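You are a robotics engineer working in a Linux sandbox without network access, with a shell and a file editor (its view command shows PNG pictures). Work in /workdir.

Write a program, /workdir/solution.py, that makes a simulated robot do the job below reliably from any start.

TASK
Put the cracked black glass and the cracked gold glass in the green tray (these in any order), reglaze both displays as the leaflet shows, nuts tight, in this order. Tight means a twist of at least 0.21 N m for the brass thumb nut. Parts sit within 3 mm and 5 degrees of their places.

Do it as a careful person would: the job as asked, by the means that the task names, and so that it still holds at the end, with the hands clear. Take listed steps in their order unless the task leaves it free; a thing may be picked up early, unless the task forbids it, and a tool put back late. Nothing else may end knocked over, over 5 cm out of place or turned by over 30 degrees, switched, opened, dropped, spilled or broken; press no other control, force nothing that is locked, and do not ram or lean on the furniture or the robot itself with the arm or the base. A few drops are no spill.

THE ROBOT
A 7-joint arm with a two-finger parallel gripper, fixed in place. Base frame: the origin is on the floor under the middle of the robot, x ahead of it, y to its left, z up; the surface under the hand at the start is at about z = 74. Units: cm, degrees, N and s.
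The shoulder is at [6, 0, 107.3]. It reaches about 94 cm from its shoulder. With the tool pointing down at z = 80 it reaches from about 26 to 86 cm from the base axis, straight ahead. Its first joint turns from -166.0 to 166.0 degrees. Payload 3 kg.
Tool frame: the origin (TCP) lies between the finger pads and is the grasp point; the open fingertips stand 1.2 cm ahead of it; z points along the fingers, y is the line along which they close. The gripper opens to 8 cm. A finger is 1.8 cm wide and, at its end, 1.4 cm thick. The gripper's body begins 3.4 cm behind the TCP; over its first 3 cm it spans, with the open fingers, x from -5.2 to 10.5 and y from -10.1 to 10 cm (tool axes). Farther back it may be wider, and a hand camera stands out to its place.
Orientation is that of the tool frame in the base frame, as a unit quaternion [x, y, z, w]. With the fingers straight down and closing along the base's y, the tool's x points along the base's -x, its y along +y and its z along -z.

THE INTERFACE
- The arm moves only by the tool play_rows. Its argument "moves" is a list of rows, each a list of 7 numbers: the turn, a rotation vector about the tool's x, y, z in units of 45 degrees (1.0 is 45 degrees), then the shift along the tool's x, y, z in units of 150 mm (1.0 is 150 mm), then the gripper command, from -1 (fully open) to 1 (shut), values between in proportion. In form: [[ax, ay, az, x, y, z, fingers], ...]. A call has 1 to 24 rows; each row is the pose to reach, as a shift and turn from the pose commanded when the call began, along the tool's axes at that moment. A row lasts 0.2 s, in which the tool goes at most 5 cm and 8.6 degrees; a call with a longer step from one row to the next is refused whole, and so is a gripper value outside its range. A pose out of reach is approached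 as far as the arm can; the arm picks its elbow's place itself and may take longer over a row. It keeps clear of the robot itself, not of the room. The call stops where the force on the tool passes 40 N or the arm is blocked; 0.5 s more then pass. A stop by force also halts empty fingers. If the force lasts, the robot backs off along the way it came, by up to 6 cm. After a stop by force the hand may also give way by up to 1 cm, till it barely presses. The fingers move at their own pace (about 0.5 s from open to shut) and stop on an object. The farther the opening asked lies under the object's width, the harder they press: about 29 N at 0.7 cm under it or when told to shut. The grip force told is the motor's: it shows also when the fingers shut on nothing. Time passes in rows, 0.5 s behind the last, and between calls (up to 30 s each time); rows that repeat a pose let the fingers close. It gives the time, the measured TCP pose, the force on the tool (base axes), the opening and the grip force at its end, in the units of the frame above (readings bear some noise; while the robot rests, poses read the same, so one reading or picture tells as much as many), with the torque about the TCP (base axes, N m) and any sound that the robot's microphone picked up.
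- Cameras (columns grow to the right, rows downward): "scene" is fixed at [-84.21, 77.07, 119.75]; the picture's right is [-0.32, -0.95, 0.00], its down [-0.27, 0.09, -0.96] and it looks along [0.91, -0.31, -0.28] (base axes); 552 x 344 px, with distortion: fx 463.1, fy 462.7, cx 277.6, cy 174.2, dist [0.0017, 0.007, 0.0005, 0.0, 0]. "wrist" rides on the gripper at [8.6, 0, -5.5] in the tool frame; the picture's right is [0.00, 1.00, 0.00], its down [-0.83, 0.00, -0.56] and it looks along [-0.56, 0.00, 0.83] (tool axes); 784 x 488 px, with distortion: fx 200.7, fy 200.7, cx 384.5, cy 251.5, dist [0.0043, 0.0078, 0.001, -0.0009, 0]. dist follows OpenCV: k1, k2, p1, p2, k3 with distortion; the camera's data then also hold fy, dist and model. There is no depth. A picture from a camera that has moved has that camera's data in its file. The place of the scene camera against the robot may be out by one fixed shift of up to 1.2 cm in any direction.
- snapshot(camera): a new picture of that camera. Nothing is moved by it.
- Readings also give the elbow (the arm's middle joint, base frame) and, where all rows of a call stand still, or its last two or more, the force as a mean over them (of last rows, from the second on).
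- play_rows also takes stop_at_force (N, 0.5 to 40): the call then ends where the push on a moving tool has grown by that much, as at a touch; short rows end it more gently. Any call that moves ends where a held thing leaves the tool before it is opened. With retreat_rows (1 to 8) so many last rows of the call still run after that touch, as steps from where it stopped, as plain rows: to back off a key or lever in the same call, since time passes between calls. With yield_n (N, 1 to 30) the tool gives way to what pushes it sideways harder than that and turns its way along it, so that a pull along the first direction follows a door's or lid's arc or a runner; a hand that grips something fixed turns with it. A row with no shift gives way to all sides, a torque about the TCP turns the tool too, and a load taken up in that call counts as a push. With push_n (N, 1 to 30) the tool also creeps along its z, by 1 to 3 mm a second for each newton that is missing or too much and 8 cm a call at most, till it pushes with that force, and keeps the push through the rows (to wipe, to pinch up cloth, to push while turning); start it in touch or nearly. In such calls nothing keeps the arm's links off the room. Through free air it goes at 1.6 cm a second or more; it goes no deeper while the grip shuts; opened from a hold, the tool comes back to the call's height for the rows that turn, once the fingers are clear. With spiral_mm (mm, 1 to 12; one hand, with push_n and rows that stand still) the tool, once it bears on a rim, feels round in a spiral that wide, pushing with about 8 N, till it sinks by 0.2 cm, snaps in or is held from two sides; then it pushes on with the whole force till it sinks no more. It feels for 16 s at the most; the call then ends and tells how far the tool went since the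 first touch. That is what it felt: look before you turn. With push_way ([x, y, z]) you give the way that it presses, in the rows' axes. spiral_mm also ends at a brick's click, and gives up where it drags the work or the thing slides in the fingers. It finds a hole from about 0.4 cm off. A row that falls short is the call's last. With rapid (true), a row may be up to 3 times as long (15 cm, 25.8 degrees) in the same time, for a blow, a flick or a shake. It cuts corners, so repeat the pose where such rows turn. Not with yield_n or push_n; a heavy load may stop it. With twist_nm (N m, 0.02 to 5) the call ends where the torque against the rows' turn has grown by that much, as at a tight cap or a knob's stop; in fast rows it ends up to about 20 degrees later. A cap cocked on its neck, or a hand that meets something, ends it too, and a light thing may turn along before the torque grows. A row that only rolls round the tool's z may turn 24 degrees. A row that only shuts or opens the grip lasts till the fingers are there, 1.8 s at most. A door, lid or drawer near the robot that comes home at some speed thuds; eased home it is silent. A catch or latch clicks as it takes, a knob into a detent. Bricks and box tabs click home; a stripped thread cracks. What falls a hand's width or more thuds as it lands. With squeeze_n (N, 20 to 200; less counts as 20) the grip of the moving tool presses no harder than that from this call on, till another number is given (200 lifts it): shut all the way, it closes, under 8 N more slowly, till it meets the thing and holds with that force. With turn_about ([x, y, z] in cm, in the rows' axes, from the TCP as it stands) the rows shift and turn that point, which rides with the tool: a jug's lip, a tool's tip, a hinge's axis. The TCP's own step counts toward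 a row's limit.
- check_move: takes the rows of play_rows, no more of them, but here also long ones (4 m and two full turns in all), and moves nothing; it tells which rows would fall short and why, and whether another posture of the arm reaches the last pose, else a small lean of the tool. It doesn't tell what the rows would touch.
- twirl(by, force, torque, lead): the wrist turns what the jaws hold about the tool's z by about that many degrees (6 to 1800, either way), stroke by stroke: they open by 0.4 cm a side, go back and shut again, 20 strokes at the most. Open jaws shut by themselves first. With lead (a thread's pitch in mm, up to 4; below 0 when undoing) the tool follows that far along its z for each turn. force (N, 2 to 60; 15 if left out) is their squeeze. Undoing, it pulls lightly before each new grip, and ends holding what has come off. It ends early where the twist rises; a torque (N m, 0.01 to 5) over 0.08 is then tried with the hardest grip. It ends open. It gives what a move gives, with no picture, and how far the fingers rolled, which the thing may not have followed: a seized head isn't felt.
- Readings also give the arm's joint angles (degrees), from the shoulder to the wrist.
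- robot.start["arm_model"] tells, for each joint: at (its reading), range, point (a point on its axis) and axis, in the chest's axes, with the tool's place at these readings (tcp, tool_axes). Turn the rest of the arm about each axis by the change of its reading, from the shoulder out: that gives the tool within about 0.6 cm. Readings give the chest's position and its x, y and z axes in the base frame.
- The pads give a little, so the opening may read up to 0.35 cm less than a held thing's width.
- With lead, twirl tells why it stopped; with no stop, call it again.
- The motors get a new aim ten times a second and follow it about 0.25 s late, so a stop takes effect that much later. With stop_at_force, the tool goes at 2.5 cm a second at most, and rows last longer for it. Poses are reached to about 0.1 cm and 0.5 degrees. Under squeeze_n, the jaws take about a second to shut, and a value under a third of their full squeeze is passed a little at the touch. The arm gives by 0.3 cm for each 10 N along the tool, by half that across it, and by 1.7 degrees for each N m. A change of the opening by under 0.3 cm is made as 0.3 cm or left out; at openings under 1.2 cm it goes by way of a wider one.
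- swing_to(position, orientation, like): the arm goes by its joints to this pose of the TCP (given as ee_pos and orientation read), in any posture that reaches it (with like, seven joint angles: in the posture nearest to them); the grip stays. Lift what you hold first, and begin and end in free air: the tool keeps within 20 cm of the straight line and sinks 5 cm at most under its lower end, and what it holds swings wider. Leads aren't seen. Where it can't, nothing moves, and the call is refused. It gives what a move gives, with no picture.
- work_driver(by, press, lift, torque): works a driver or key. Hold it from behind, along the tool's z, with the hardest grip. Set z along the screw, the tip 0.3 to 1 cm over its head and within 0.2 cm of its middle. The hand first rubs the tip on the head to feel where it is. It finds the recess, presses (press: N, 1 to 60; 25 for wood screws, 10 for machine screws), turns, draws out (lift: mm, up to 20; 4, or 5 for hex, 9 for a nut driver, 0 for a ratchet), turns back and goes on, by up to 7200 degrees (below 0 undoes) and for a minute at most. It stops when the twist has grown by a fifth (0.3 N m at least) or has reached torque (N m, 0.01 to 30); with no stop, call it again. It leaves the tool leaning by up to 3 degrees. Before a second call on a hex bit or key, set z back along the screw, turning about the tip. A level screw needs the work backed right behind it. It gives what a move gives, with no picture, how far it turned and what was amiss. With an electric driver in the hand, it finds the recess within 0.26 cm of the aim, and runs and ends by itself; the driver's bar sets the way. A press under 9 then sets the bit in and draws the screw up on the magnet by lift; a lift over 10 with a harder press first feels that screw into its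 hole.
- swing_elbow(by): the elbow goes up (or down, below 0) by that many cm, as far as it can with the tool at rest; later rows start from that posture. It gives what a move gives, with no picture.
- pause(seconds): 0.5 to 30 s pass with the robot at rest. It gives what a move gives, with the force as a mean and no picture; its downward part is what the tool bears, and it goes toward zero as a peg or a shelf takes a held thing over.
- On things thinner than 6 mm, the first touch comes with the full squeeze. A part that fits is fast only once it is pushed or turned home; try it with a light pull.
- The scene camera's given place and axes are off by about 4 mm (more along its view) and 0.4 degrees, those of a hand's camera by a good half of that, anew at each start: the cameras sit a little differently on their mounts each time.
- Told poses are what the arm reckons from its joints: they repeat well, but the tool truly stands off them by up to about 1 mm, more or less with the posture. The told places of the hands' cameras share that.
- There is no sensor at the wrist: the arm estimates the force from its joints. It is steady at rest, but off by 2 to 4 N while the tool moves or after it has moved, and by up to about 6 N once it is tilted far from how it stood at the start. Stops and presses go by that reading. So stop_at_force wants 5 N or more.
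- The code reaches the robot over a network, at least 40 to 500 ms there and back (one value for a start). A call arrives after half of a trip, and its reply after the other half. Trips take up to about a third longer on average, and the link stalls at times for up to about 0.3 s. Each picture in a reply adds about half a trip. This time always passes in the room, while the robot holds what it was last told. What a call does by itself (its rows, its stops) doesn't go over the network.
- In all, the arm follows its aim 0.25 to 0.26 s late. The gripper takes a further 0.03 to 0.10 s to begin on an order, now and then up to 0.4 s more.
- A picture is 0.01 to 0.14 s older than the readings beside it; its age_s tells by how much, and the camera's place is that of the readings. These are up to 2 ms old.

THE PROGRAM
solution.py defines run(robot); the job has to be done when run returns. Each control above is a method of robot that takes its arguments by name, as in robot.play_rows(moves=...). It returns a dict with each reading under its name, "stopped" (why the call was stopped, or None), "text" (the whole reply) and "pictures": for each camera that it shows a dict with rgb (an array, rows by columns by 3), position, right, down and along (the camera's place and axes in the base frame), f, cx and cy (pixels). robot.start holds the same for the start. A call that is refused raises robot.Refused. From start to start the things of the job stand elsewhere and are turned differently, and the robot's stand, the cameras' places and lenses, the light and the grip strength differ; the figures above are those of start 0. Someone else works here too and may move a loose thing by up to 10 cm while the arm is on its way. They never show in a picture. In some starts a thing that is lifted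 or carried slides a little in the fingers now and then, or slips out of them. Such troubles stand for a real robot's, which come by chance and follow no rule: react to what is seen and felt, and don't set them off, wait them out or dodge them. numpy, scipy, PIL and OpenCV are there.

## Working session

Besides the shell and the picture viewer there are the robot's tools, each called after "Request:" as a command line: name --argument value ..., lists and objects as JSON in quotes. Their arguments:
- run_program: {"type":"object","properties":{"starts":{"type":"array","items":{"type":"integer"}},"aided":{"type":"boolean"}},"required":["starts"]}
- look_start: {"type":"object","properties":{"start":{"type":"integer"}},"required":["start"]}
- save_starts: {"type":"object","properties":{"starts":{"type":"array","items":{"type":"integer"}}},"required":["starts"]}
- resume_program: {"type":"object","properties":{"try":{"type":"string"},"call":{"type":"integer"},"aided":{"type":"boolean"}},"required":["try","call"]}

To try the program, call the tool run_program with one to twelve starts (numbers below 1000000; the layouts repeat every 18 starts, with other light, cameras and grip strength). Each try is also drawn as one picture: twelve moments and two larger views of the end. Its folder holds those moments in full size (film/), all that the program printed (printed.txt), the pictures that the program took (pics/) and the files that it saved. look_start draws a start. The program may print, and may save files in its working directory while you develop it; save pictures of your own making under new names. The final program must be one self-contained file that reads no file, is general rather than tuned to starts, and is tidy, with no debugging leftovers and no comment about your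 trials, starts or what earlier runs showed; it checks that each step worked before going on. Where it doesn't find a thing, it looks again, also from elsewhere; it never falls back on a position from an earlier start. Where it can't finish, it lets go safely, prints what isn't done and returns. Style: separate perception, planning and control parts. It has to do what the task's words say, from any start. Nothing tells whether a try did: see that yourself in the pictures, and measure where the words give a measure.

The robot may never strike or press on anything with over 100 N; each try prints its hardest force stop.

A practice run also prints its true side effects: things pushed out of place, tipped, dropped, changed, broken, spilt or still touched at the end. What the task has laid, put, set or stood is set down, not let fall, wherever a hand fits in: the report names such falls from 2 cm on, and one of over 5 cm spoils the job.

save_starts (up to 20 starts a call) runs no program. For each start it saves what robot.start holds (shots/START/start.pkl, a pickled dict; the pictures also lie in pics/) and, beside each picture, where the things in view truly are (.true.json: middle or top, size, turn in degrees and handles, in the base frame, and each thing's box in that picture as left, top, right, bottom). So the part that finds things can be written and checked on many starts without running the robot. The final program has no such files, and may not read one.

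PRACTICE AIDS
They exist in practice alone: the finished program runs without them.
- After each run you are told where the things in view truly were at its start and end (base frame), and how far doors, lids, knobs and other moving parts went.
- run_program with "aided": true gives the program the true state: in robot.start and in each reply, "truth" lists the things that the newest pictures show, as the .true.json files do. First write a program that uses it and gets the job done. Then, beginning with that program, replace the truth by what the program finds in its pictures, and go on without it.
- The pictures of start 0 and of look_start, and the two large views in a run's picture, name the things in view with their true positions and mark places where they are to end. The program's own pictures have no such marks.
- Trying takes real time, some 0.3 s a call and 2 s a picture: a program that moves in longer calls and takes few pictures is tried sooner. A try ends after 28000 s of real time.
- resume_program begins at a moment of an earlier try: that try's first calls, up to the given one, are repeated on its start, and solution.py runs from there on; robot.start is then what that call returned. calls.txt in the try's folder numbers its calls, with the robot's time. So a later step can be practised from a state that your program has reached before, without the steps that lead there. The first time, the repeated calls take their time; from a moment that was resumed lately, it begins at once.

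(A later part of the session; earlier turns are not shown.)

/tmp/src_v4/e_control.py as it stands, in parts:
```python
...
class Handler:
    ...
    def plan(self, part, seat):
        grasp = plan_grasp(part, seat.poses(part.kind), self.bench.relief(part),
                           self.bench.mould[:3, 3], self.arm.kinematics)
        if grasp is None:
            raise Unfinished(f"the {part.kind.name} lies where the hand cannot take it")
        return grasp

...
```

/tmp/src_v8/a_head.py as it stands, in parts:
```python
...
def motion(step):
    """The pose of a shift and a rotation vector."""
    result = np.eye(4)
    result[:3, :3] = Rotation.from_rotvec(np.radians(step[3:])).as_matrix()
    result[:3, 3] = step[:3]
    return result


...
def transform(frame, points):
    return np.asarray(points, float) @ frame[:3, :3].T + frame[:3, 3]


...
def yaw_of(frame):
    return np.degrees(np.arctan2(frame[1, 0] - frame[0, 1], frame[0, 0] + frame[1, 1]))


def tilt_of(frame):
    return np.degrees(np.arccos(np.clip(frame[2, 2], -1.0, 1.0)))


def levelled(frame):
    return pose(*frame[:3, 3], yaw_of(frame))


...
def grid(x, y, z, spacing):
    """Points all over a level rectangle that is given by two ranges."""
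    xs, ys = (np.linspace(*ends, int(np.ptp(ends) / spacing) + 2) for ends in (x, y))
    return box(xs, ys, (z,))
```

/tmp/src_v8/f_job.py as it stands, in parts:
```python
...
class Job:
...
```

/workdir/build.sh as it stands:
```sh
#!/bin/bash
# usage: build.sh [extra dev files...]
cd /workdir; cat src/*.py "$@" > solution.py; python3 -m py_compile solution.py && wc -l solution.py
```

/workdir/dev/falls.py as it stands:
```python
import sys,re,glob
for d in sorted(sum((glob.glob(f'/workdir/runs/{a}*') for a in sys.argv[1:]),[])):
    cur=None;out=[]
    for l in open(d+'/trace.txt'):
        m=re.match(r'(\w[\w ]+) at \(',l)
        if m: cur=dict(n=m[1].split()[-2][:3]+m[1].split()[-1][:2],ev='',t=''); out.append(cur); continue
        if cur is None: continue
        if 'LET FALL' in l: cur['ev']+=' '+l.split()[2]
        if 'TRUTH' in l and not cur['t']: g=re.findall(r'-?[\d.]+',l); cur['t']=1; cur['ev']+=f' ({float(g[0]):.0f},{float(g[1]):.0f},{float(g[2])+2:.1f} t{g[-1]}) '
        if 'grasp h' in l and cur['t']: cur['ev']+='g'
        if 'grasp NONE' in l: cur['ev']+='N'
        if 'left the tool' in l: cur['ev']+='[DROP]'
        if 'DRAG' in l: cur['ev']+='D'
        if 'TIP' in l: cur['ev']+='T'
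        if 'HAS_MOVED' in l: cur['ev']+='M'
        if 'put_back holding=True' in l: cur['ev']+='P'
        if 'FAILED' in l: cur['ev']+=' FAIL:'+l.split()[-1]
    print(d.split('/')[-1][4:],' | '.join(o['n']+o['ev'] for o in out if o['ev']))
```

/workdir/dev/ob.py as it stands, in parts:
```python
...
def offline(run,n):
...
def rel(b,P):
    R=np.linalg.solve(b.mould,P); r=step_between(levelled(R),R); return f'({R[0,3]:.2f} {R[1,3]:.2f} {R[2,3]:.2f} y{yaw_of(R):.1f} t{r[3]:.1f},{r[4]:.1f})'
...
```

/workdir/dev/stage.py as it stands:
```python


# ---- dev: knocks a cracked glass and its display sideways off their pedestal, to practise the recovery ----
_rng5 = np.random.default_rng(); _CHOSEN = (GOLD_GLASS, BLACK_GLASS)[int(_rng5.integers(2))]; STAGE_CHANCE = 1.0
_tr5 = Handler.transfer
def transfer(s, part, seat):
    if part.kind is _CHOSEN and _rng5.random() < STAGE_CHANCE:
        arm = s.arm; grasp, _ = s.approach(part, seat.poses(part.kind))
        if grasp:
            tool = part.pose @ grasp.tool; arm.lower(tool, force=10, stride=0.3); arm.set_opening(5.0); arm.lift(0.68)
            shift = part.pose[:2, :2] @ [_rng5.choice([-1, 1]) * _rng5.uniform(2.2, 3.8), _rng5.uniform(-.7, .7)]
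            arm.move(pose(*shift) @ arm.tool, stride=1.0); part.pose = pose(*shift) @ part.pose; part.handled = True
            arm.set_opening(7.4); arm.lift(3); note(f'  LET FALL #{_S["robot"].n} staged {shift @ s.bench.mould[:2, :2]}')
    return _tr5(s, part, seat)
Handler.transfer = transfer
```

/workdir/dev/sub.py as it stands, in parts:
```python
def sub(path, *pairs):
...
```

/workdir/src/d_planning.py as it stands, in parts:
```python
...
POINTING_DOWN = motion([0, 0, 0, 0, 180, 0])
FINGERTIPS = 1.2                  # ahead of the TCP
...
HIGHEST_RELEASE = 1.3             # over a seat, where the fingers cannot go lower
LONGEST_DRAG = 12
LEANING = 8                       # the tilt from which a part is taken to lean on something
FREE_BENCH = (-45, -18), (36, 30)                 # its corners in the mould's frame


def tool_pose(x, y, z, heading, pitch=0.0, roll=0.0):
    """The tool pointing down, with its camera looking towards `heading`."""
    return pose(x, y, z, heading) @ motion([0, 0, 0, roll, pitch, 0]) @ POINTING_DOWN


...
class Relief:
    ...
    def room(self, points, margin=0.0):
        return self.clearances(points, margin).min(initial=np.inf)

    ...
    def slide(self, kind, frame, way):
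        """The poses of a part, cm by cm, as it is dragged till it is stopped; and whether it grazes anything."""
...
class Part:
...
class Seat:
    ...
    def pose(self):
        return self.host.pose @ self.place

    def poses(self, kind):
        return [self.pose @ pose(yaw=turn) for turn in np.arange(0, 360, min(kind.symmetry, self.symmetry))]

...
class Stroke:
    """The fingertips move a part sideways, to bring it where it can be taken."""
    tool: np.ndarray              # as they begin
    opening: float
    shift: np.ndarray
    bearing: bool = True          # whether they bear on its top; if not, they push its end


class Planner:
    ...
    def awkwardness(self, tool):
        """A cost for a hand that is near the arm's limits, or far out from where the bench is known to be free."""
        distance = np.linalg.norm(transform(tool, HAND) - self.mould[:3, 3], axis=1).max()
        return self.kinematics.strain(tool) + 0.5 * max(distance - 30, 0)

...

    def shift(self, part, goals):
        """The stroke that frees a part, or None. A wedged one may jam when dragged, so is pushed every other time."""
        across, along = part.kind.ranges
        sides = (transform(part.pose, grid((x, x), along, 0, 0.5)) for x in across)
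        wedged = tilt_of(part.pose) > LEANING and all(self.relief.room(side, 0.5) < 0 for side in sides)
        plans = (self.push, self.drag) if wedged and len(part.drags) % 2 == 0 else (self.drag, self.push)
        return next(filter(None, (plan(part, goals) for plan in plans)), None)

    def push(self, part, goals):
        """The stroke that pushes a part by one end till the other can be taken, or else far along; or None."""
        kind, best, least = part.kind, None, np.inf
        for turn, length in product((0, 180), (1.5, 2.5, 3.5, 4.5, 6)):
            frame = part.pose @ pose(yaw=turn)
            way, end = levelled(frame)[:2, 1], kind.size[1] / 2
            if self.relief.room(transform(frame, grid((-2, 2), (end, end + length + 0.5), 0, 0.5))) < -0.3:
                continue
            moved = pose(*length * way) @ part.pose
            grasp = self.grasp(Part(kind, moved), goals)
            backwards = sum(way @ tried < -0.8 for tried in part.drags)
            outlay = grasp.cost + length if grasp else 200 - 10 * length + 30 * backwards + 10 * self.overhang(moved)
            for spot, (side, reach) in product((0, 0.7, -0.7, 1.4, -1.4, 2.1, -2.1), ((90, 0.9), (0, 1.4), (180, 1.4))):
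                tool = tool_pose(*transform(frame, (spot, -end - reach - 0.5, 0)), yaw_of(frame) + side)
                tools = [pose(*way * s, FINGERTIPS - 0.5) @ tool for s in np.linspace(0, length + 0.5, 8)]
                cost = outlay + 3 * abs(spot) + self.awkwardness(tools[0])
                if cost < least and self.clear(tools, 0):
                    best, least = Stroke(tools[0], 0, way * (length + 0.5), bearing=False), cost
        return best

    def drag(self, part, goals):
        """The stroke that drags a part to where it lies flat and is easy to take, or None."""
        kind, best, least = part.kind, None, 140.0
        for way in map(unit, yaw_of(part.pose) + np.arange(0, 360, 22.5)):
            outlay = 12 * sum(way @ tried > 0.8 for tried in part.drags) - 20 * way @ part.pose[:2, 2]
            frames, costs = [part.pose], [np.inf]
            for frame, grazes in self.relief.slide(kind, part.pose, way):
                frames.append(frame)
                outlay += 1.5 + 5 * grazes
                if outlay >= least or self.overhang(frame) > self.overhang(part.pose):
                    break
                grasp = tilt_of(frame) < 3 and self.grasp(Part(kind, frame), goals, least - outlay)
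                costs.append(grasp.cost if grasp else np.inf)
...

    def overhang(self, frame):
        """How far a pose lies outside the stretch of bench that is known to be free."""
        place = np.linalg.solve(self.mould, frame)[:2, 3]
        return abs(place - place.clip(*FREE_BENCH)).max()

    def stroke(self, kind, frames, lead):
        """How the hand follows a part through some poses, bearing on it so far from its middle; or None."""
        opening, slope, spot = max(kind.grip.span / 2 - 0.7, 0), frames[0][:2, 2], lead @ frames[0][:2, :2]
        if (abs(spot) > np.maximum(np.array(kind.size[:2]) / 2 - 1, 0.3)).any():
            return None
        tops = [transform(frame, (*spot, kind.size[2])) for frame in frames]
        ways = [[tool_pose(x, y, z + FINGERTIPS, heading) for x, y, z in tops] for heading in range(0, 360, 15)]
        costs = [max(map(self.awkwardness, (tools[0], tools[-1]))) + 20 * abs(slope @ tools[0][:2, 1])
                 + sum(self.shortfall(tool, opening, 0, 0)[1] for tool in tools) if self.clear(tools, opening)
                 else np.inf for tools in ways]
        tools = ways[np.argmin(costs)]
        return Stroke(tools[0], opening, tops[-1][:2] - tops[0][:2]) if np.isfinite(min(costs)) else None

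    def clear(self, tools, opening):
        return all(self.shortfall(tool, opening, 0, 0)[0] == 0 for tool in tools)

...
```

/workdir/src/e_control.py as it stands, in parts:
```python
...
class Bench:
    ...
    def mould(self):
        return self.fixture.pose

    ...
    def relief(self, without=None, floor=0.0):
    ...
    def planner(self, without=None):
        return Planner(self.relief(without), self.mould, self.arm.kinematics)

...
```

View /tmp/a.png

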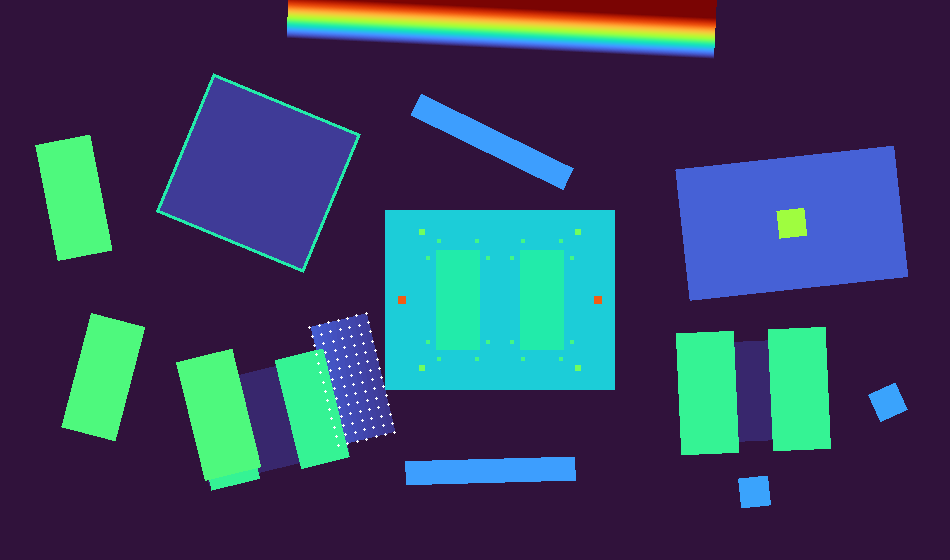

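```bash
cd /workdir && cat > /tmp/e.py <<'EOF'
exec(open('/workdir/dev/sub.py').read())
sub('src/d_planning.py',
 ('''    bearing: bool = True          # whether they bear on its top; if not, they push its end
''','''    bearing: bool                 # whether they bear on its top; if not, they push its end
    frees: bool                   # whether it can be taken afterwards; if not, a further stroke will follow
'''),
 (('    def shift(self, part, goals):','    def overhang(self, frame):'),'''    def shift(self, part, goals):
        """The stroke that frees a part, or None. A wedged one may jam when dragged, so is pushed every other time."""
        across, along = part.kind.ranges
        sides = (transform(part.pose, grid((x, x), along, 0, 0.5)) for x in across)
        wedged = tilt_of(part.pose) > LEANING and all(self.relief.room(side, 0.5) < 0 for side in sides)
        plans = (self.push, self.drag) if wedged and len(part.drags) % 2 == 0 else (self.drag, self.push)
        strokes = filter(None, (plan(part, goals) for plan in plans))
        return max(strokes, key=lambda stroke: stroke.frees, default=None)

    def detour(self, part, way, length):
        """The cost of a stroke after which a part still cannot be taken: it had best go far, and not back."""
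        return NOT_FREED + 10 * (LONGEST_DRAG - length) + 40 * sum(way @ tried < -0.5 for tried in part.drags)

    def push(self, part, goals):
        """The stroke that pushes a part by one end till the other can be taken, or else far along; or None."""
        kind, best, least = part.kind, None, np.inf
        for turn, length in product((0, 180), (1.5, 2.5, 3.5, 4.5, 6)):
            frame = part.pose @ pose(yaw=turn)
            way, end = levelled(frame)[:2, 1], kind.size[1] / 2
            if self.relief.room(transform(frame, grid((-2, 2), (end, end + length + 0.5), 0, 0.5))) < -0.3:
                continue
            moved = pose(*length * way) @ part.pose
            grasp = self.grasp(Part(kind, moved), goals)
            outlay = grasp.cost + length if grasp else self.detour(part, way, length) + 10 * self.overhang(moved)
            for spot, (side, reach) in product(PUSH_SPOTS, ((90, 0.9), (0, 1.4), (180, 1.4))):
                tool = tool_pose(*transform(frame, (spot, -end - reach - 0.5, 0)), yaw_of(frame) + side)
                tools = [pose(*way * s, FINGERTIPS - 0.5) @ tool for s in np.linspace(0, length + 0.5, 8)]
                cost = outlay + 3 * abs(spot) + self.awkwardness(tools[0])
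                if cost < least and self.clear(tools, 0):
                    best, least = Stroke(tools[0], 0, way * (length + 0.5), False, bool(grasp)), cost
        return best

    def drag(self, part, goals):
        """The stroke that drags a part to where it lies flat and is easy to take, or else far along; or None."""
        kind, best, least = part.kind, None, np.inf
        for way in map(unit, yaw_of(part.pose) + np.arange(0, 360, 22.5)):
            outlay = 12 * sum(way @ tried > 0.8 for tried in part.drags) - 20 * way @ part.pose[:2, 2]
            frames, costs = [part.pose], [np.inf]
            for length, (frame, grazes) in enumerate(self.relief.slide(kind, part.pose, way), 1):
                frames.append(frame)
                outlay += 1.5 + 5 * grazes
                if outlay >= least or self.overhang(frame) > self.overhang(part.pose):
                    break
                grasp = tilt_of(frame) < 3 and self.grasp(Part(kind, frame), goals, min(least, NOT_FREED) - outlay)
                costs.append(grasp.cost if grasp else self.detour(part, way, length))
                total = outlay + min(max(costs[-margin:]) + 12 * (3 - margin) for margin in (1, 2, 3))
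                if total < least:
                    strokes = (self.stroke(kind, frames, lead * way, bool(grasp)) for lead in DRAG_LEADS)
                    stroke = next(filter(None, strokes), None)
                    if stroke is None:
                        break
                    best, least = stroke, total
        return best

'''),
 ('    def stroke(self, kind, frames, lead):','    def stroke(self, kind, frames, lead, frees):'),
 ('''        return Stroke(tools[0], opening, tops[-1][:2] - tops[0][:2]) if np.isfinite(min(costs)) else None''',
  '''        return Stroke(tools[0], opening, (tops[-1] - tops[0])[:2], True, frees) if np.isfinite(min(costs)) else None'''),
 ('''LONGEST_DRAG = 12
''','''LONGEST_DRAG = 12
DRAG_LEADS = (0, 2, 3.5, 4.5, -2, -3.5)           # where fingers may bear on a part, ahead of its middle
PUSH_SPOTS = (0, 0.7, -0.7, 1.4, -1.4, 2.1, -2.1)  # where they may push its end, beside its middle
NOT_FREED = 140.0                 # a cost above that of any stroke that frees a part
'''))
EOF
grep -n "def sub" -A22 dev/sub.py; python3 /tmp/e.py; sed -n 14,24p src/d_planning.py; grep -c "def overhang" src/d_planning.py
cat > /tmp/v.py <<'EOF'
exec(open('/workdir/dev/ob.py').read())
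def show(b,part,seat):
    t=time.time(); k=b.planner(part).shift(part,seat.poses(part.kind)); print(k and (rel(b,k.tool@POINTING_DOWN),k.shift@b.mould[:2,:2],k.bearing,k.frees),round(time.time()-t,1)); return k
b,part,seat=offline('095_start1809',0)
part.pose=b.mould@pose(-14.76,-7.98,-1.65,13.6)@motion([0,0,0,.4,3.2,0]); show(b,part,seat)
b,part,seat=offline('090_start803',3)
part.pose=b.mould@pose(-12.31,0.04,0.08,4.2)@motion([0,0,0,-.3,-43.8,0]); k=show(b,part,seat)
part.drags.append(k.shift/np.linalg.norm(k.shift)); part.pose=b.mould@pose(-11.99,-5.9,-0.01,2.6)@motion([0,0,0,.2,-41.5,0]); k=show(b,part,seat)
EOF
python3 /tmp/v.py
```

```text
1:def sub(path, *pairs):
2-    s=open('/workdir/'+path).read()
3-    for a,b in pairs:
4-        if isinstance(a,tuple):
5-            i=s.index(a[0]); j=s.index(a[1],i) if a[1] else len(s); assert s.count(a[0])==1,(path,a); s=s[:i]+b+s[j:]; continue
6-        assert s.count(a)==1,(path,a,s.count(a))
7-        s=s.replace(a,b)
8-    open('/workdir/'+path,'w').write(s)
LEANS = (0, 6, 12, 18, 24, 30, -6, -12, -18)
RELEASE_GAP = 0.3                 # between each finger and a part that is let go
HIGHEST_RELEASE = 1.3             # over a seat, where the fingers cannot go lower
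LONGEST_DRAG = 12
DRAG_LEADS = (0, 2, 3.5, 4.5, -2, -3.5)           # where fingers may bear on a part, ahead of its middle
PUSH_SPOTS = (0, 0.7, -0.7, 1.4, -1.4, 2.1, -2.1)  # where they may push its end, beside its middle
NOT_FREED = 140.0                 # a cost above that of any stroke that frees a part
LEANING = 8                       # the tilt from which a part is taken to lean on something
FREE_BENCH = (-45, -18), (36, 30)                 # its corners in the mould's frame


1
('(-13.93 -11.38 -0.27 y-165.0 t-0.0,-0.0)', array([-1.19,  4.86]), True, True) 9.3
('(-12.34 7.56 1.23 y-175.8 t0.0,-0.0)', array([ 0.48, -6.48]), False, False) 3.9
('(-12.03 -7.90 1.34 y-149.9 t0.0,-0.0)', array([  0.8 , -10.97]), True, True) 6.7
```

```bash
cd /workdir && cat > /tmp/few.py <<'EOF'

STAGE_CHANCE = 0.35; MAX_FINDS = 12
Job.run_nuts_down = lambda s: None
EOF
sed -i "s/if 'DRAG' in l: cur\['ev'\]+='D'/if 'SHOVE' in l: cur['ev']+='S'/; s/if 'TIP' in l/if 'TURN_OVER' in l/" dev/falls.py; awk 'length>120{print FILENAME": "FNR}' src/*.py; ./build.sh dev/trace.py dev/drop.py dev/stage.py /tmp/few.py
```

```text
2103 solution.py
```

Request:
run_program --starts '[1809,1812,1813,1814,1815,1816,1817,1818,1820,1822,1823,1825]' --aided true

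```text
start 1809: the program ran to its end; ended at 1410 s after 770 calls; force stops 0; side effects: none; picture: runs/096_start1809/film.png
truly, at the start (base frame, cm): cracked black glass middle [40.0, 39.3, 76.8], turned -76.0 degrees; scrap top [64.1, 35.3, 74.4], turned -113.0 degrees; cracked gold glass middle [42.1, 30.3, 76.8], turned -76.0 degrees; bare display middle [38.4, 38.9, 76.6], turned -76.0 degrees; new white glass middle [42.2, -9.6, 76.6], turned -88.0 degrees; orange press pad middle [43.7, 50.8, 76.7], turned -105.0 degrees; black guide bar middle [67.2, 11.9, 74.7], turned -116.0 degrees; bare display middle [40.6, 29.9, 76.6], turned -76.0 degrees; new white glass middle [42.5, -18.8, 76.6], turned -88.0 degrees; orange press pad middle [61.7, 53.7, 76.7], turned -79.0 degrees; black guide bar middle [34.3, 12.1, 74.7], turned -88.0 degrees; clear press plate middle [59.2, -18.1, 75.7], turned 96.0 degrees; brass thumb nut middle [41.2, -27.7, 74.7], turned 131.0 degrees; brass thumb nut middle [32.2, -14.3, 74.7], turned 80.0 degrees; bonding mould middle [51.5, 11.1, 76.8], turned -90.0 degrees; new glass rest middle [42.4, -14.2, 75.2], turned -88.0 degrees
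truly, at the end (base frame, cm): cracked black glass middle [63.4, 34.0, 74.7], turned 68.0 degrees; scrap top [64.1, 35.3, 74.4], turned -113.0 degrees; cracked gold glass middle [64.8, 36.7, 74.5], turned -113.0 degrees; new white glass middle [51.5, 15.3, 76.9], turned -90.0 degrees; orange press pad middle [51.4, 6.9, 77.2], turned 90.0 degrees; black guide bar middle [58.0, 11.1, 76.7], turned -90.0 degrees; new white glass middle [51.6, 6.9, 76.9], turned -90.0 degrees; orange press pad middle [51.5, 15.4, 77.2], turned 90.0 degrees; black guide bar middle [45.1, 11.1, 76.7], turned 90.0 degrees; clear press plate middle [51.5, 11.1, 79.2], turned 90.0 degrees; brass thumb nut middle [51.5, 1.3, 79.8], turned -63.0 degrees; brass thumb nut middle [51.5, 20.9, 79.8], turned -106.0 degrees; bonding mould middle [51.5, 11.1, 76.8], turned -90.0 degrees; new glass rest middle [42.4, -14.2, 75.2], turned -88.0 degrees; leaflet middle [86.2, 10.2, 87.3], turned -93.0 degrees; display rest middle [39.5, 34.3, 75.2], turned -77.0 degrees
The bare display has slipped from the fingers.
The bare display has slipped from the fingers.
The black guide bar has slipped from the fingers.
The black guide bar has slipped from the fingers.
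The orange press pad has slipped from the fingers.
The clear press plate has slipped from the fingers.
The brass thumb nut has slipped from the fingers.
Both displays are reglazed and the nuts are tight.

start 1812: the program ran to its end; ended at 1052 s after 596 calls; force stops 0; side effects: none; picture: runs/096_start1812/film.png
truly, at the start (base frame, cm): cracked black glass middle [15.3, 60.8, 76.8], turned -46.0 degrees; scrap top [31.1, 66.1, 74.4], turned -72.0 degrees; cracked gold glass middle [21.7, 54.2, 76.8], turned -46.0 degrees; bare display middle [14.2, 59.7, 76.6], turned -46.0 degrees; new white glass middle [55.6, 22.1, 76.6], turned -38.0 degrees; orange press pad middle [8.4, 68.9, 76.7], turned -59.0 degrees; black guide bar middle [55.2, 58.1, 74.7], turned -61.0 degrees; bare display middle [20.6, 53.1, 76.6], turned -46.0 degrees; new white glass middle [62.8, 16.4, 76.6], turned -38.0 degrees; orange press pad middle [21.1, 81.4, 76.7], turned -44.0 degrees; black guide bar middle [28.9, 37.3, 74.7], turned 139.0 degrees; clear press plate middle [70.4, 35.2, 75.7], turned -57.0 degrees; brass thumb nut middle [46.2, 23.5, 74.7], turned 52.0 degrees; brass thumb nut middle [36.4, 20.8, 74.7], turned -86.0 degrees; display rest middle [17.4, 56.4, 75.2], turned -46.0 degrees; press pad rest middle [8.4, 68.9, 75.2], turned -59.0 degrees
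truly, at the end (base frame, cm): cracked black glass middle [31.4, 65.0, 74.7], turned -73.0 degrees; scrap top [31.0, 66.5, 74.4], turned -74.0 degrees; cracked gold glass middle [30.6, 67.8, 74.5], turned -74.0 degrees; new white glass middle [39.7, 47.3, 76.9], turned -45.0 degrees; orange press pad middle [45.6, 41.4, 77.2], turned -45.0 degrees; black guide bar middle [47.3, 48.8, 76.7], turned -45.0 degrees; new white glass middle [45.7, 41.3, 76.9], turned -45.0 degrees; orange press pad middle [39.7, 47.3, 77.2], turned 134.0 degrees; black guide bar middle [38.1, 39.8, 76.7], turned 135.0 degrees; clear press plate middle [42.7, 44.3, 79.2], turned -45.0 degrees; brass thumb nut middle [35.8, 51.2, 79.8], turned 89.0 degrees; brass thumb nut middle [49.6, 37.4, 79.8], turned -84.0 degrees; bonding mould middle [42.7, 44.3, 76.8], turned -45.0 degrees; new glass rest middle [59.2, 19.3, 75.2], turned -38.0 degrees; leaflet middle [67.7, 69.3, 87.3], turned -45.0 degrees; green tray middle [31.0, 66.5, 75.2], turned -74.0 degrees
The cracked gold glass has slipped from the fingers.
The bare display has slipped from the fingers.
The bare display has slipped from the fingers.
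The black guide bar has slipped from the fingers.
The new white glass has slipped from the fingers.
The orange press pad has slipped from the fingers.
The brass thumb nut has slipped from the fingers.
Both displays are reglazed and the nuts are tight.

start 1813: the program ran to its end; ended at 2354 s after 960 calls; force stops 1, the hardest at 40 N; side effects: none; picture: runs/096_start1813/film.png
truly, at the start (base frame, cm): cracked black glass middle [43.1, 34.0, 76.8], turned -87.0 degrees; scrap top [59.9, 27.3, 74.4], turned 88.0 degrees; cracked gold glass middle [43.7, 24.8, 76.8], turned -87.0 degrees; bare display middle [41.5, 33.9, 76.6], turned -87.0 degrees; new white glass middle [46.6, -17.6, 76.6], turned -86.0 degrees; orange press pad middle [38.4, 43.3, 76.7], turned -89.0 degrees; black guide bar middle [65.1, 3.2, 74.7], turned -101.0 degrees; bare display middle [42.1, 24.7, 76.6], turned -87.0 degrees; new white glass middle [47.2, -26.8, 76.6], turned -86.0 degrees; orange press pad middle [56.7, 47.1, 76.7], turned -98.0 degrees; black guide bar middle [33.7, 3.6, 74.7], turned 95.0 degrees; clear press plate middle [68.7, -24.9, 75.7], turned -179.0 degrees; brass thumb nut middle [44.4, -34.9, 74.7], turned 15.0 degrees; brass thumb nut middle [33.9, -20.5, 74.7], turned 90.0 degrees; new glass rest middle [46.9, -22.2, 75.2], turned -86.0 degrees; bonding mould middle [51.5, 6.1, 76.8], turned -90.0 degrees
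truly, at the end (base frame, cm): cracked black glass middle [59.8, 25.8, 74.7], turned -93.0 degrees; scrap top [59.9, 27.3, 74.4], turned 88.0 degrees; cracked gold glass middle [60.0, 28.8, 74.5], turned -92.0 degrees; new white glass middle [51.5, 10.4, 76.9], turned -90.0 degrees; orange press pad middle [51.6, 1.9, 77.2], turned -90.0 degrees; black guide bar middle [57.9, 6.1, 76.7], turned -90.0 degrees; new white glass middle [51.5, 2.0, 76.9], turned -90.0 degrees; orange press pad middle [51.5, 10.4, 77.2], turned -90.0 degrees; black guide bar middle [45.1, 6.2, 76.7], turned 90.0 degrees; clear press plate middle [51.5, 6.0, 79.2], turned -90.0 degrees; brass thumb nut middle [51.5, -3.7, 79.8], turned 130.0 degrees; brass thumb nut middle [51.5, 15.9, 79.8], turned -135.0 degrees; bonding mould middle [51.5, 6.1, 76.8], turned -90.0 degrees; new glass rest middle [45.2, -23.2, 75.2], turned -91.0 degrees; leaflet middle [81.8, 12.9, 87.3], turned -93.0 degrees; green tray middle [59.9, 27.3, 75.2], turned 88.0 degrees
The cracked black glass has slipped from the fingers.
The bare display has slipped from the fingers.
The bare display has slipped from the fingers.
The black guide bar has slipped from the fingers.
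The black guide bar has slipped from the fingers.
The new white glass has slipped from the fingers.
The new white glass has slipped from the fingers.
The clear press plate has slipped from the fingers.
The brass thumb nut has slipped from the fingers.
Both displays are reglazed and the nuts are tight.

start 1814: the program ran to its end; ended at 810 s after 339 calls; force stops 0; side effects: cracked black glass was let fall 3 cm into its place; picture: runs/096_start1814/film.png
truly, at the start (base frame, cm): cracked black glass middle [18.1, 50.8, 76.8], turned -43.0 degrees; scrap top [31.6, 60.0, 74.4], turned -45.0 degrees; cracked gold glass middle [24.8, 44.6, 76.8], turned -43.0 degrees; bare display middle [17.0, 49.6, 76.6], turned -43.0 degrees; new white glass middle [56.5, 16.8, 76.6], turned -25.0 degrees; orange press pad middle [9.5, 61.0, 76.7], turned -18.0 degrees; black guide bar middle [51.0, 53.1, 74.7], turned -4.0 degrees; bare display middle [23.7, 43.4, 76.6], turned -43.0 degrees; new white glass middle [64.8, 12.9, 76.6], turned -25.0 degrees; orange press pad middle [21.0, 71.0, 76.7], turned -50.0 degrees; black guide bar middle [28.5, 28.9, 74.7], turned 130.0 degrees; clear press plate middle [71.1, 29.1, 75.7], turned -44.0 degrees; brass thumb nut middle [55.5, 3.4, 74.7], turned 28.0 degrees; brass thumb nut middle [37.8, 14.8, 74.7], turned -63.0 degrees; bonding mould middle [42.7, 37.2, 76.8], turned -45.0 degrees; new glass rest middle [60.7, 14.9, 75.2], turned -25.0 degrees
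truly, at the end (base frame, cm): cracked black glass middle [32.6, 63.3, 74.7], turned -41.0 degrees; scrap top [33.6, 62.3, 74.4], turned -42.0 degrees; cracked gold glass middle [34.7, 61.2, 74.5], turned 138.0 degrees; bare display middle [14.9, 53.0, 74.3], turned -45.0 degrees; new white glass middle [56.5, 16.8, 76.6], turned -25.0 degrees; orange press pad middle [9.2, 61.3, 76.7], turned -21.0 degrees; black guide bar middle [51.0, 53.1, 74.7], turned -4.0 degrees; bare display middle [21.2, 46.0, 74.4], turned -45.0 degrees; new white glass middle [64.8, 12.9, 76.6], turned -25.0 degrees; orange press pad middle [21.0, 71.0, 76.7], turned -50.0 degrees; black guide bar middle [28.5, 28.9, 74.7], turned 130.0 degrees; clear press plate middle [71.1, 29.1, 75.7], turned -44.0 degrees; brass thumb nut middle [55.5, 3.4, 74.7], turned 28.0 degrees; brass thumb nut middle [37.8, 14.8, 74.7], turned -63.0 degrees; display rest middle [21.4, 46.3, 75.2], turned -45.0 degrees; press pad rest middle [9.2, 61.3, 75.2], turned -22.0 degrees
The cracked black glass has slipped from the fingers.
Stopped: the cracked black glass was not found. Not done: put the cracked glasses in the tray; lay the displays on their beds; set the guide bars on their dowels; lay the new glasses; lay the press pads; set the press plate over the studs; put the nuts on the studs; run the nuts down; tighten the nuts.

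start 1815: the program ran to its end; ended at 1584 s after 802 calls; force stops 1, the hardest at 40 N; side effects: none; picture: runs/096_start1815/film.png
truly, at the start (base frame, cm): cracked black glass middle [21.6, 59.1, 76.8], turned -47.0 degrees; scrap top [37.6, 66.3, 74.4], turned -45.0 degrees; cracked gold glass middle [27.9, 52.3, 76.8], turned -47.0 degrees; bare display middle [20.4, 58.0, 76.6], turned -47.0 degrees; new white glass middle [53.7, 23.0, 76.6], turned -45.0 degrees; orange press pad middle [16.5, 67.9, 76.7], turned -51.0 degrees; black guide bar middle [62.9, 50.5, 74.7], turned -43.0 degrees; bare display middle [26.7, 51.3, 76.6], turned -47.0 degrees; new white glass middle [60.3, 16.5, 76.6], turned -45.0 degrees; orange press pad middle [31.0, 83.2, 76.7], turned -42.0 degrees; black guide bar middle [38.9, 33.4, 74.7], turned 120.0 degrees; clear press plate middle [77.3, 31.6, 75.7], turned -96.0 degrees; brass thumb nut middle [68.7, 14.7, 74.7], turned 112.0 degrees; brass thumb nut middle [66.9, 7.9, 74.7], turned -60.0 degrees; new glass rest middle [57.0, 19.8, 75.2], turned -45.0 degrees; bonding mould middle [49.8, 44.3, 76.8], turned -45.0 degrees
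truly, at the end (base frame, cm): cracked black glass middle [36.5, 67.3, 74.7], turned 135.0 degrees; scrap top [37.6, 66.3, 74.4], turned -45.0 degrees; cracked gold glass middle [38.7, 65.3, 74.5], turned -45.0 degrees; new white glass middle [46.7, 47.3, 76.9], turned -45.0 degrees; orange press pad middle [52.6, 41.3, 77.2], turned -45.0 degrees; black guide bar middle [54.2, 48.8, 76.7], turned -45.0 degrees; new white glass middle [52.6, 41.3, 76.9], turned -45.0 degrees; orange press pad middle [46.7, 47.3, 77.2], turned 134.0 degrees; black guide bar middle [45.1, 39.8, 76.7], turned 134.0 degrees; clear press plate middle [49.7, 44.3, 79.2], turned -46.0 degrees; brass thumb nut middle [42.8, 51.3, 79.8], turned -121.0 degrees; brass thumb nut middle [56.5, 37.3, 79.8], turned 59.0 degrees; bonding mould middle [49.6, 44.3, 76.8], turned -46.0 degrees; new glass rest middle [57.5, 18.9, 75.2], turned -45.0 degrees; leaflet middle [67.1, 72.1, 87.3], turned -37.0 degrees; green tray middle [37.6, 66.3, 75.2], turned -45.0 degrees
The bare display has slipped from the fingers.
The bare display has slipped from the fingers.
The black guide bar has slipped from the fingers.
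The black guide bar has slipped from the fingers.
The new white glass has slipped from the fingers.
The orange press pad has slipped from the fingers.
Both displays are reglazed and the nuts are tight.

start 1816: the program ran to its end; ended at 1296 s after 771 calls; force stops 0; side effects: none; picture: runs/096_start1816/film.png
truly, at the start (base frame, cm): cracked black glass middle [9.5, 57.2, 76.8], turned -50.0 degrees; scrap top [25.2, 69.7, 74.4], turned -43.0 degrees; cracked gold glass middle [15.4, 50.1, 76.8], turned -50.0 degrees; bare display middle [8.3, 56.2, 76.6], turned -50.0 degrees; new white glass middle [40.8, 21.0, 76.6], turned -31.0 degrees; orange press pad middle [-0.4, 61.9, 76.7], turned -36.0 degrees; black guide bar middle [49.5, 56.3, 74.7], turned 109.0 degrees; bare display middle [14.2, 49.1, 76.6], turned -50.0 degrees; new white glass middle [48.7, 16.3, 76.6], turned -31.0 degrees; orange press pad middle [9.3, 75.3, 76.7], turned -71.0 degrees; black guide bar middle [28.9, 32.3, 74.7], turned 140.0 degrees; clear press plate middle [61.4, 31.6, 75.7], turned -45.0 degrees; brass thumb nut middle [57.0, 13.2, 74.7], turned -40.0 degrees; brass thumb nut middle [52.6, 9.0, 74.7], turned 116.0 degrees; press pad rest middle [-0.4, 61.9, 75.2], turned -36.0 degrees; display rest middle [11.3, 52.6, 75.2], turned -50.0 degrees
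truly, at the end (base frame, cm): cracked black glass middle [24.0, 70.8, 74.7], turned -43.0 degrees; scrap top [25.2, 69.7, 74.4], turned -43.0 degrees; cracked gold glass middle [26.2, 68.7, 74.5], turned 137.0 degrees; bare display middle [32.7, 47.2, 76.7], turned -45.0 degrees; new white glass middle [32.6, 47.4, 76.9], turned -45.0 degrees; orange press pad middle [38.5, 41.3, 77.2], turned -46.0 degrees; black guide bar middle [40.1, 48.9, 76.7], turned -45.0 degrees; new white glass middle [38.5, 41.4, 76.9], turned -45.0 degrees; orange press pad middle [32.5, 47.3, 77.2], turned -46.0 degrees; black guide bar middle [31.0, 39.8, 76.7], turned 135.0 degrees; clear press plate middle [35.6, 44.3, 79.2], turned -45.0 degrees; brass thumb nut middle [28.7, 51.3, 79.8], turned 91.0 degrees; brass thumb nut middle [42.5, 37.4, 79.8], turned -119.0 degrees; bonding mould middle [35.6, 44.3, 76.8], turned -45.0 degrees; new glass rest middle [44.7, 18.6, 75.2], turned -31.0 degrees; leaflet middle [57.9, 72.1, 87.3], turned -45.0 degrees
The cracked gold glass has slipped from the fingers.
The bare display has slipped from the fingers.
The bare display has slipped from the fingers.
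The black guide bar has slipped from the fingers.
The new white glass has slipped from the fingers.
The new white glass has slipped from the fingers.
The orange press pad has slipped from the fingers.
The clear press plate has slipped from the fingers.
Both displays are reglazed and the nuts are tight.

start 1817: the program ran to its end; ended at 282 s after 113 calls; force stops 0; side effects: none; picture: runs/096_start1817/film.png
truly, at the start (base frame, cm): cracked black glass middle [14.9, 58.5, 76.8], turned -42.0 degrees; scrap top [31.6, 67.1, 74.4], turned -45.0 degrees; cracked gold glass middle [21.7, 52.3, 76.8], turned -42.0 degrees; bare display middle [13.8, 57.3, 76.6], turned -42.0 degrees; new white glass middle [48.6, 24.2, 76.6], turned -45.0 degrees; orange press pad middle [6.1, 64.1, 76.7], turned -53.0 degrees; black guide bar middle [57.3, 54.0, 74.7], turned -68.0 degrees; bare display middle [20.6, 51.2, 76.6], turned -42.0 degrees; new white glass middle [55.2, 17.7, 76.6], turned -45.0 degrees; orange press pad middle [24.9, 81.3, 76.7], turned -32.0 degrees; black guide bar middle [35.1, 32.1, 74.7], turned 136.0 degrees; clear press plate middle [68.6, 33.0, 75.7], turned 90.0 degrees; brass thumb nut middle [42.8, 15.5, 74.7], turned 99.0 degrees; brass thumb nut middle [62.3, 10.6, 74.7], turned 27.0 degrees; bonding mould middle [42.7, 44.3, 76.8], turned -45.0 degrees; display rest middle [17.2, 54.3, 75.2], turned -42.0 degrees
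truly, at the end (base frame, cm): cracked black glass middle [15.8, 59.0, 76.8], turned -42.0 degrees; scrap top [31.6, 67.1, 74.4], turned -45.0 degrees; cracked gold glass middle [32.7, 66.1, 74.5], turned -45.0 degrees; bare display middle [13.8, 57.3, 76.6], turned -42.0 degrees; new white glass middle [48.6, 24.2, 76.6], turned -45.0 degrees; orange press pad middle [6.1, 64.1, 76.7], turned -53.0 degrees; black guide bar middle [57.3, 54.0, 74.7], turned -68.0 degrees; bare display middle [20.7, 51.1, 76.6], turned -42.0 degrees; new white glass middle [55.2, 17.7, 76.6], turned -45.0 degrees; orange press pad middle [24.9, 81.3, 76.7], turned -32.0 degrees; black guide bar middle [35.1, 32.1, 74.7], turned 136.0 degrees; clear press plate middle [68.6, 33.0, 75.7], turned 90.0 degrees; brass thumb nut middle [42.8, 15.5, 74.7], turned 99.0 degrees; brass thumb nut middle [62.3, 10.6, 74.7], turned 27.0 degrees; display rest middle [17.2, 54.3, 75.2], turned -42.0 degrees; press pad rest middle [6.1, 64.1, 75.2], turned -53.0 degrees
The cracked black glass has slipped from the fingers.
Stopped: the cracked black glass was not found. Not done: put the cracked glasses in the tray; lay the displays on their beds; set the guide bars on their dowels; lay the new glasses; lay the press pads; set the press plate over the studs; put the nuts on the studs; run the nuts down; tighten the nuts.

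start 1818: the program ran to its end; ended at 1482 s after 744 calls; force stops 0; side effects: none; picture: runs/096_start1818/film.png
truly, at the start (base frame, cm): cracked black glass middle [14.1, 47.9, 76.8], turned -59.0 degrees; scrap top [30.2, 59.8, 74.4], turned 132.0 degrees; cracked gold glass middle [18.8, 40.0, 76.8], turned -59.0 degrees; bare display middle [12.8, 47.1, 76.6], turned -59.0 degrees; new white glass middle [45.7, 15.6, 76.6], turned -53.0 degrees; orange press pad middle [6.9, 56.6, 76.7], turned -20.0 degrees; black guide bar middle [54.4, 40.1, 74.7], turned -30.0 degrees; bare display middle [17.5, 39.2, 76.6], turned -59.0 degrees; new white glass middle [51.3, 8.3, 76.6], turned -53.0 degrees; orange press pad middle [18.6, 67.9, 76.7], turned -56.0 degrees; black guide bar middle [28.2, 21.6, 74.7], turned -55.0 degrees; clear press plate middle [69.1, 22.5, 75.7], turned -36.0 degrees; brass thumb nut middle [65.1, 8.4, 74.7], turned 166.0 degrees; brass thumb nut middle [57.5, -3.8, 74.7], turned 20.0 degrees; bonding mould middle [39.2, 33.7, 76.8], turned -45.0 degrees; display rest middle [15.1, 43.1, 75.2], turned -59.0 degrees
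truly, at the end (base frame, cm): cracked black glass middle [31.3, 58.7, 74.7], turned -48.0 degrees; scrap top [30.2, 59.7, 74.4], turned 132.0 degrees; cracked gold glass middle [29.2, 60.9, 74.5], turned -48.0 degrees; new white glass middle [36.2, 36.6, 76.9], turned -45.0 degrees; orange press pad middle [42.2, 30.7, 77.2], turned -45.0 degrees; black guide bar middle [43.7, 38.2, 76.7], turned -45.0 degrees; new white glass middle [42.1, 30.7, 76.9], turned -45.0 degrees; orange press pad middle [36.2, 36.6, 77.2], turned -45.0 degrees; black guide bar middle [34.6, 29.1, 76.7], turned 135.0 degrees; clear press plate middle [39.2, 33.8, 79.2], turned -45.0 degrees; brass thumb nut middle [32.2, 40.6, 79.8], turned -61.0 degrees; brass thumb nut middle [46.1, 26.7, 79.8], turned 179.0 degrees; bonding mould middle [39.2, 33.7, 76.8], turned -45.0 degrees; new glass rest middle [48.5, 12.0, 75.2], turned -53.0 degrees; leaflet middle [63.4, 59.2, 87.3], turned -44.0 degrees; display rest middle [15.1, 43.1, 75.2], turned -59.0 degrees
The cracked gold glass has slipped from the fingers.
The black guide bar has slipped from the fingers.
The black guide bar has slipped from the fingers.
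The new white glass has slipped from the fingers.
The new white glass has slipped from the fingers.
The orange press pad has slipped from the fingers.
The clear press plate has slipped from the fingers.
The clear press plate has slipped from the fingers.
The brass thumb nut has slipped from the fingers.
The brass thumb nut has slipped from the fingers.
Both displays are reglazed and the nuts are tight.

start 1820: the program ran to its end; ended at 1359 s after 695 calls; force stops 0; side effects: cracked black glass was let fall 4 cm into its place; picture: runs/096_start1820/film.png
truly, at the start (base frame, cm): cracked black glass middle [6.7, 49.7, 76.8], turned -34.0 degrees; scrap top [27.3, 62.1, 74.4], turned -156.0 degrees; cracked gold glass middle [14.2, 44.5, 76.8], turned -34.0 degrees; bare display middle [5.8, 48.4, 76.6], turned -34.0 degrees; new white glass middle [39.5, 15.4, 76.6], turned -53.0 degrees; orange press pad middle [0.5, 56.5, 76.7], turned -42.0 degrees; black guide bar middle [47.3, 49.5, 74.7], turned -81.0 degrees; bare display middle [13.3, 43.2, 76.6], turned -34.0 degrees; new white glass middle [45.0, 8.1, 76.6], turned -53.0 degrees; orange press pad middle [13.2, 71.5, 76.7], turned -37.0 degrees; black guide bar middle [20.4, 30.3, 74.7], turned -16.0 degrees; clear press plate middle [66.1, 25.9, 75.7], turned 150.0 degrees; brass thumb nut middle [57.7, 16.3, 74.7], turned -131.0 degrees; brass thumb nut middle [50.9, 21.1, 74.7], turned 175.0 degrees; display rest middle [9.5, 45.8, 75.2], turned -34.0 degrees; green tray middle [27.3, 62.1, 75.2], turned -156.0 degrees
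truly, at the end (base frame, cm): cracked black glass middle [25.8, 61.5, 74.7], turned 24.0 degrees; scrap top [27.5, 62.2, 74.4], turned -157.0 degrees; cracked gold glass middle [28.7, 62.6, 74.5], turned 24.0 degrees; bare display middle [32.7, 40.2, 76.7], turned -45.0 degrees; new white glass middle [32.7, 40.1, 76.9], turned -45.0 degrees; orange press pad middle [4.7, 55.7, 74.4], turned -43.0 degrees; black guide bar middle [40.2, 41.8, 76.7], turned -45.0 degrees; bare display middle [38.6, 34.3, 76.7], turned -45.0 degrees; new white glass middle [38.6, 34.2, 76.9], turned -45.0 degrees; orange press pad middle [13.2, 71.5, 76.7], turned -37.0 degrees; black guide bar middle [31.1, 32.6, 76.7], turned 135.0 degrees; clear press plate middle [66.1, 25.9, 75.7], turned 150.0 degrees; brass thumb nut middle [57.7, 16.3, 74.7], turned -131.0 degrees; brass thumb nut middle [50.9, 21.1, 74.7], turned 175.0 degrees; press pad rest middle [1.0, 58.6, 75.2], turned -41.0 degrees; display rest middle [9.7, 45.7, 75.2], turned -35.0 degrees
The cracked black glass has slipped from the fingers.
The black guide bar has slipped from the fingers.
The black guide bar has slipped from the fingers.
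The new white glass has slipped from the fingers.
The new white glass has slipped from the fingers.
The orange press pad has slipped from the fingers.
Stopped: too many finds. Not done: lay the press pads; set the press plate over the studs; put the nuts on the studs; run the nuts down; tighten the nuts.

start 1822: the program ran to its end; ended at 996 s after 445 calls; force stops 0; side effects: none; picture: runs/096_start1822/film.png
truly, at the start (base frame, cm): cracked black glass middle [19.2, 62.4, 76.8], turned -46.0 degrees; scrap top [35.1, 70.6, 74.4], turned -45.0 degrees; cracked gold glass middle [25.5, 55.8, 76.8], turned -46.0 degrees; bare display middle [18.0, 61.3, 76.6], turned -46.0 degrees; new white glass middle [53.4, 29.3, 76.6], turned -32.0 degrees; orange press pad middle [8.9, 69.9, 76.7], turned -42.0 degrees; black guide bar middle [53.9, 59.6, 74.7], turned 142.0 degrees; bare display middle [24.4, 54.7, 76.6], turned -46.0 degrees; new white glass middle [61.2, 24.4, 76.6], turned -32.0 degrees; orange press pad middle [21.7, 78.8, 76.7], turned -67.0 degrees; black guide bar middle [32.4, 40.3, 74.7], turned 144.0 degrees; clear press plate middle [75.7, 35.2, 75.7], turned -52.0 degrees; brass thumb nut middle [48.4, 18.9, 74.7], turned 107.0 degrees; brass thumb nut middle [62.4, 7.7, 74.7], turned 105.0 degrees; display rest middle [21.2, 58.0, 75.2], turned -46.0 degrees; press pad rest middle [8.9, 69.9, 75.2], turned -42.0 degrees
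truly, at the end (base frame, cm): cracked black glass middle [34.1, 71.7, 74.7], turned -45.0 degrees; scrap top [35.1, 70.6, 74.4], turned -45.0 degrees; cracked gold glass middle [36.2, 69.5, 74.5], turned -45.0 degrees; bare display middle [17.4, 61.6, 76.6], turned -57.0 degrees; new white glass middle [53.4, 29.3, 76.6], turned -32.0 degrees; orange press pad middle [8.9, 69.9, 76.7], turned -42.0 degrees; black guide bar middle [53.9, 59.6, 74.7], turned 142.0 degrees; bare display middle [22.9, 47.0, 74.1], turned -47.0 degrees; new white glass middle [61.2, 24.4, 76.6], turned -32.0 degrees; orange press pad middle [21.7, 78.8, 76.7], turned -67.0 degrees; black guide bar middle [32.5, 38.9, 74.7], turned 153.0 degrees; clear press plate middle [75.7, 35.2, 75.7], turned -52.0 degrees; brass thumb nut middle [48.4, 18.9, 74.7], turned 107.0 degrees; brass thumb nut middle [62.4, 7.7, 74.7], turned 105.0 degrees; display rest middle [20.8, 58.3, 75.2], turned -47.0 degrees; bonding mould middle [46.2, 47.8, 76.8], turned -45.0 degrees
The cracked gold glass has slipped from the fingers.
The cracked black glass has slipped from the fingers.
The bare display has slipped from the fingers.
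Stopped: too many finds. Not done: lay the displays on their beds; set the guide bars on their dowels; lay the new glasses; lay the press pads; set the press plate over the studs; put the nuts on the studs; run the nuts down; tighten the nuts.

start 1823: the program ran to its end; ended at 1420 s after 711 calls; force stops 0; side effects: none; picture: runs/096_start1823/film.png
truly, at the start (base frame, cm): cracked black glass middle [19.2, 53.1, 76.8], turned -51.0 degrees; scrap top [32.1, 63.7, 74.4], turned 51.0 degrees; cracked gold glass middle [25.0, 45.9, 76.8], turned -51.0 degrees; bare display middle [18.0, 52.1, 76.6], turned -51.0 degrees; new white glass middle [56.0, 21.9, 76.6], turned -60.0 degrees; orange press pad middle [11.8, 63.0, 76.7], turned -51.0 degrees; black guide bar middle [65.1, 44.0, 74.7], turned 152.0 degrees; bare display middle [23.8, 44.9, 76.6], turned -51.0 degrees; new white glass middle [60.6, 13.9, 76.6], turned -60.0 degrees; orange press pad middle [20.7, 74.2, 76.7], turned -53.0 degrees; black guide bar middle [39.2, 25.7, 74.7], turned 143.0 degrees; clear press plate middle [79.5, 27.9, 75.7], turned -128.0 degrees; brass thumb nut middle [68.5, 5.9, 74.7], turned -173.0 degrees; brass thumb nut middle [51.8, 8.2, 74.7], turned -101.0 degrees; display rest middle [20.9, 48.5, 75.2], turned -51.0 degrees; press pad rest middle [11.8, 63.0, 75.2], turned -51.0 degrees
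truly, at the end (base frame, cm): cracked black glass middle [31.1, 62.5, 74.7], turned 51.0 degrees; scrap top [32.1, 63.7, 74.4], turned 51.0 degrees; cracked gold glass middle [33.0, 64.8, 74.5], turned 51.0 degrees; bare display middle [43.2, 43.7, 76.7], turned -45.0 degrees; new white glass middle [43.2, 43.7, 76.9], turned -45.0 degrees; orange press pad middle [11.5, 55.9, 74.4], turned -51.0 degrees; black guide bar middle [50.7, 45.3, 76.7], turned -45.0 degrees; bare display middle [49.2, 37.8, 76.7], turned -45.0 degrees; new white glass middle [49.2, 37.8, 76.9], turned -45.0 degrees; orange press pad middle [20.7, 74.2, 76.7], turned -53.0 degrees; black guide bar middle [41.7, 36.2, 76.7], turned 135.0 degrees; clear press plate middle [79.5, 27.9, 75.7], turned -128.0 degrees; brass thumb nut middle [68.5, 5.9, 74.7], turned -173.0 degrees; brass thumb nut middle [51.8, 8.2, 74.7], turned -101.0 degrees; press pad rest middle [8.2, 59.6, 75.2], turned -55.0 degrees; display rest middle [21.0, 48.1, 75.2], turned -52.0 degrees
The cracked gold glass has slipped from the fingers.
The cracked black glass has slipped from the fingers.
The bare display has slipped from the fingers.
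The bare display has slipped from the fingers.
The orange press pad has slipped from the fingers.
Stopped: too many finds. Not done: lay the press pads; set the press plate over the studs; put the nuts on the studs; run the nuts down; tighten the nuts.

start 1825: the program ran to its end; ended at 1615 s after 821 calls; force stops 0; side effects: none; picture: runs/096_start1825/film.png
truly, at the start (base frame, cm): cracked black glass middle [14.8, 49.5, 76.8], turned -44.0 degrees; scrap top [33.2, 60.0, 74.4], turned -36.0 degrees; cracked gold glass middle [21.4, 43.1, 76.8], turned -44.0 degrees; bare display middle [13.7, 48.3, 76.6], turned -44.0 degrees; new white glass middle [42.9, 12.5, 76.6], turned -37.0 degrees; orange press pad middle [2.8, 55.3, 76.7], turned -71.0 degrees; black guide bar middle [49.7, 48.8, 74.7], turned -55.0 degrees; bare display middle [20.3, 42.0, 76.6], turned -44.0 degrees; new white glass middle [50.3, 7.0, 76.6], turned -37.0 degrees; orange press pad middle [19.5, 72.5, 76.7], turned -47.0 degrees; black guide bar middle [24.6, 27.5, 74.7], turned -27.0 degrees; clear press plate middle [65.5, 22.7, 75.7], turned -125.0 degrees; brass thumb nut middle [54.4, -1.8, 74.7], turned 34.0 degrees; brass thumb nut middle [62.0, 3.3, 74.7], turned -77.0 degrees; bonding mould middle [39.2, 33.7, 76.8], turned -45.0 degrees; new glass rest middle [46.6, 9.7, 75.2], turned -37.0 degrees
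truly, at the end (base frame, cm): cracked black glass middle [32.1, 60.8, 74.7], turned 144.0 degrees; scrap top [33.3, 60.0, 74.4], turned -35.0 degrees; cracked gold glass middle [31.8, 60.4, 74.5], turned -36.0 degrees; new white glass middle [36.2, 36.6, 76.9], turned -45.0 degrees; orange press pad middle [42.2, 30.7, 77.2], turned -45.0 degrees; black guide bar middle [43.8, 38.2, 76.7], turned -45.0 degrees; new white glass middle [42.1, 30.7, 76.9], turned -45.0 degrees; orange press pad middle [36.2, 36.6, 77.2], turned -45.0 degrees; black guide bar middle [34.6, 29.1, 76.7], turned 135.0 degrees; clear press plate middle [39.2, 33.7, 79.2], turned -45.0 degrees; brass thumb nut middle [46.1, 26.7, 79.8], turned 1.0 degrees; brass thumb nut middle [32.3, 40.6, 79.8], turned -92.0 degrees; bonding mould middle [39.2, 33.7, 76.8], turned -45.0 degrees; new glass rest middle [46.7, 9.3, 75.2], turned -37.0 degrees; leaflet middle [63.9, 58.7, 87.3], turned -47.0 degrees; display rest middle [17.8, 44.3, 75.2], turned -47.0 degrees
The cracked black glass has slipped from the fingers.
The bare display has slipped from the fingers.
The bare display has slipped from the fingers.
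The new white glass has slipped from the fingers.
The new white glass has slipped from the fingers.
The new white glass has slipped from the fingers.
The orange press pad has slipped from the fingers.
The clear press plate has slipped from the fingers.
The brass thumb nut has slipped from the fingers.
The brass thumb nut has slipped from the fingers.
Both displays are reglazed and the nuts are tight.
```

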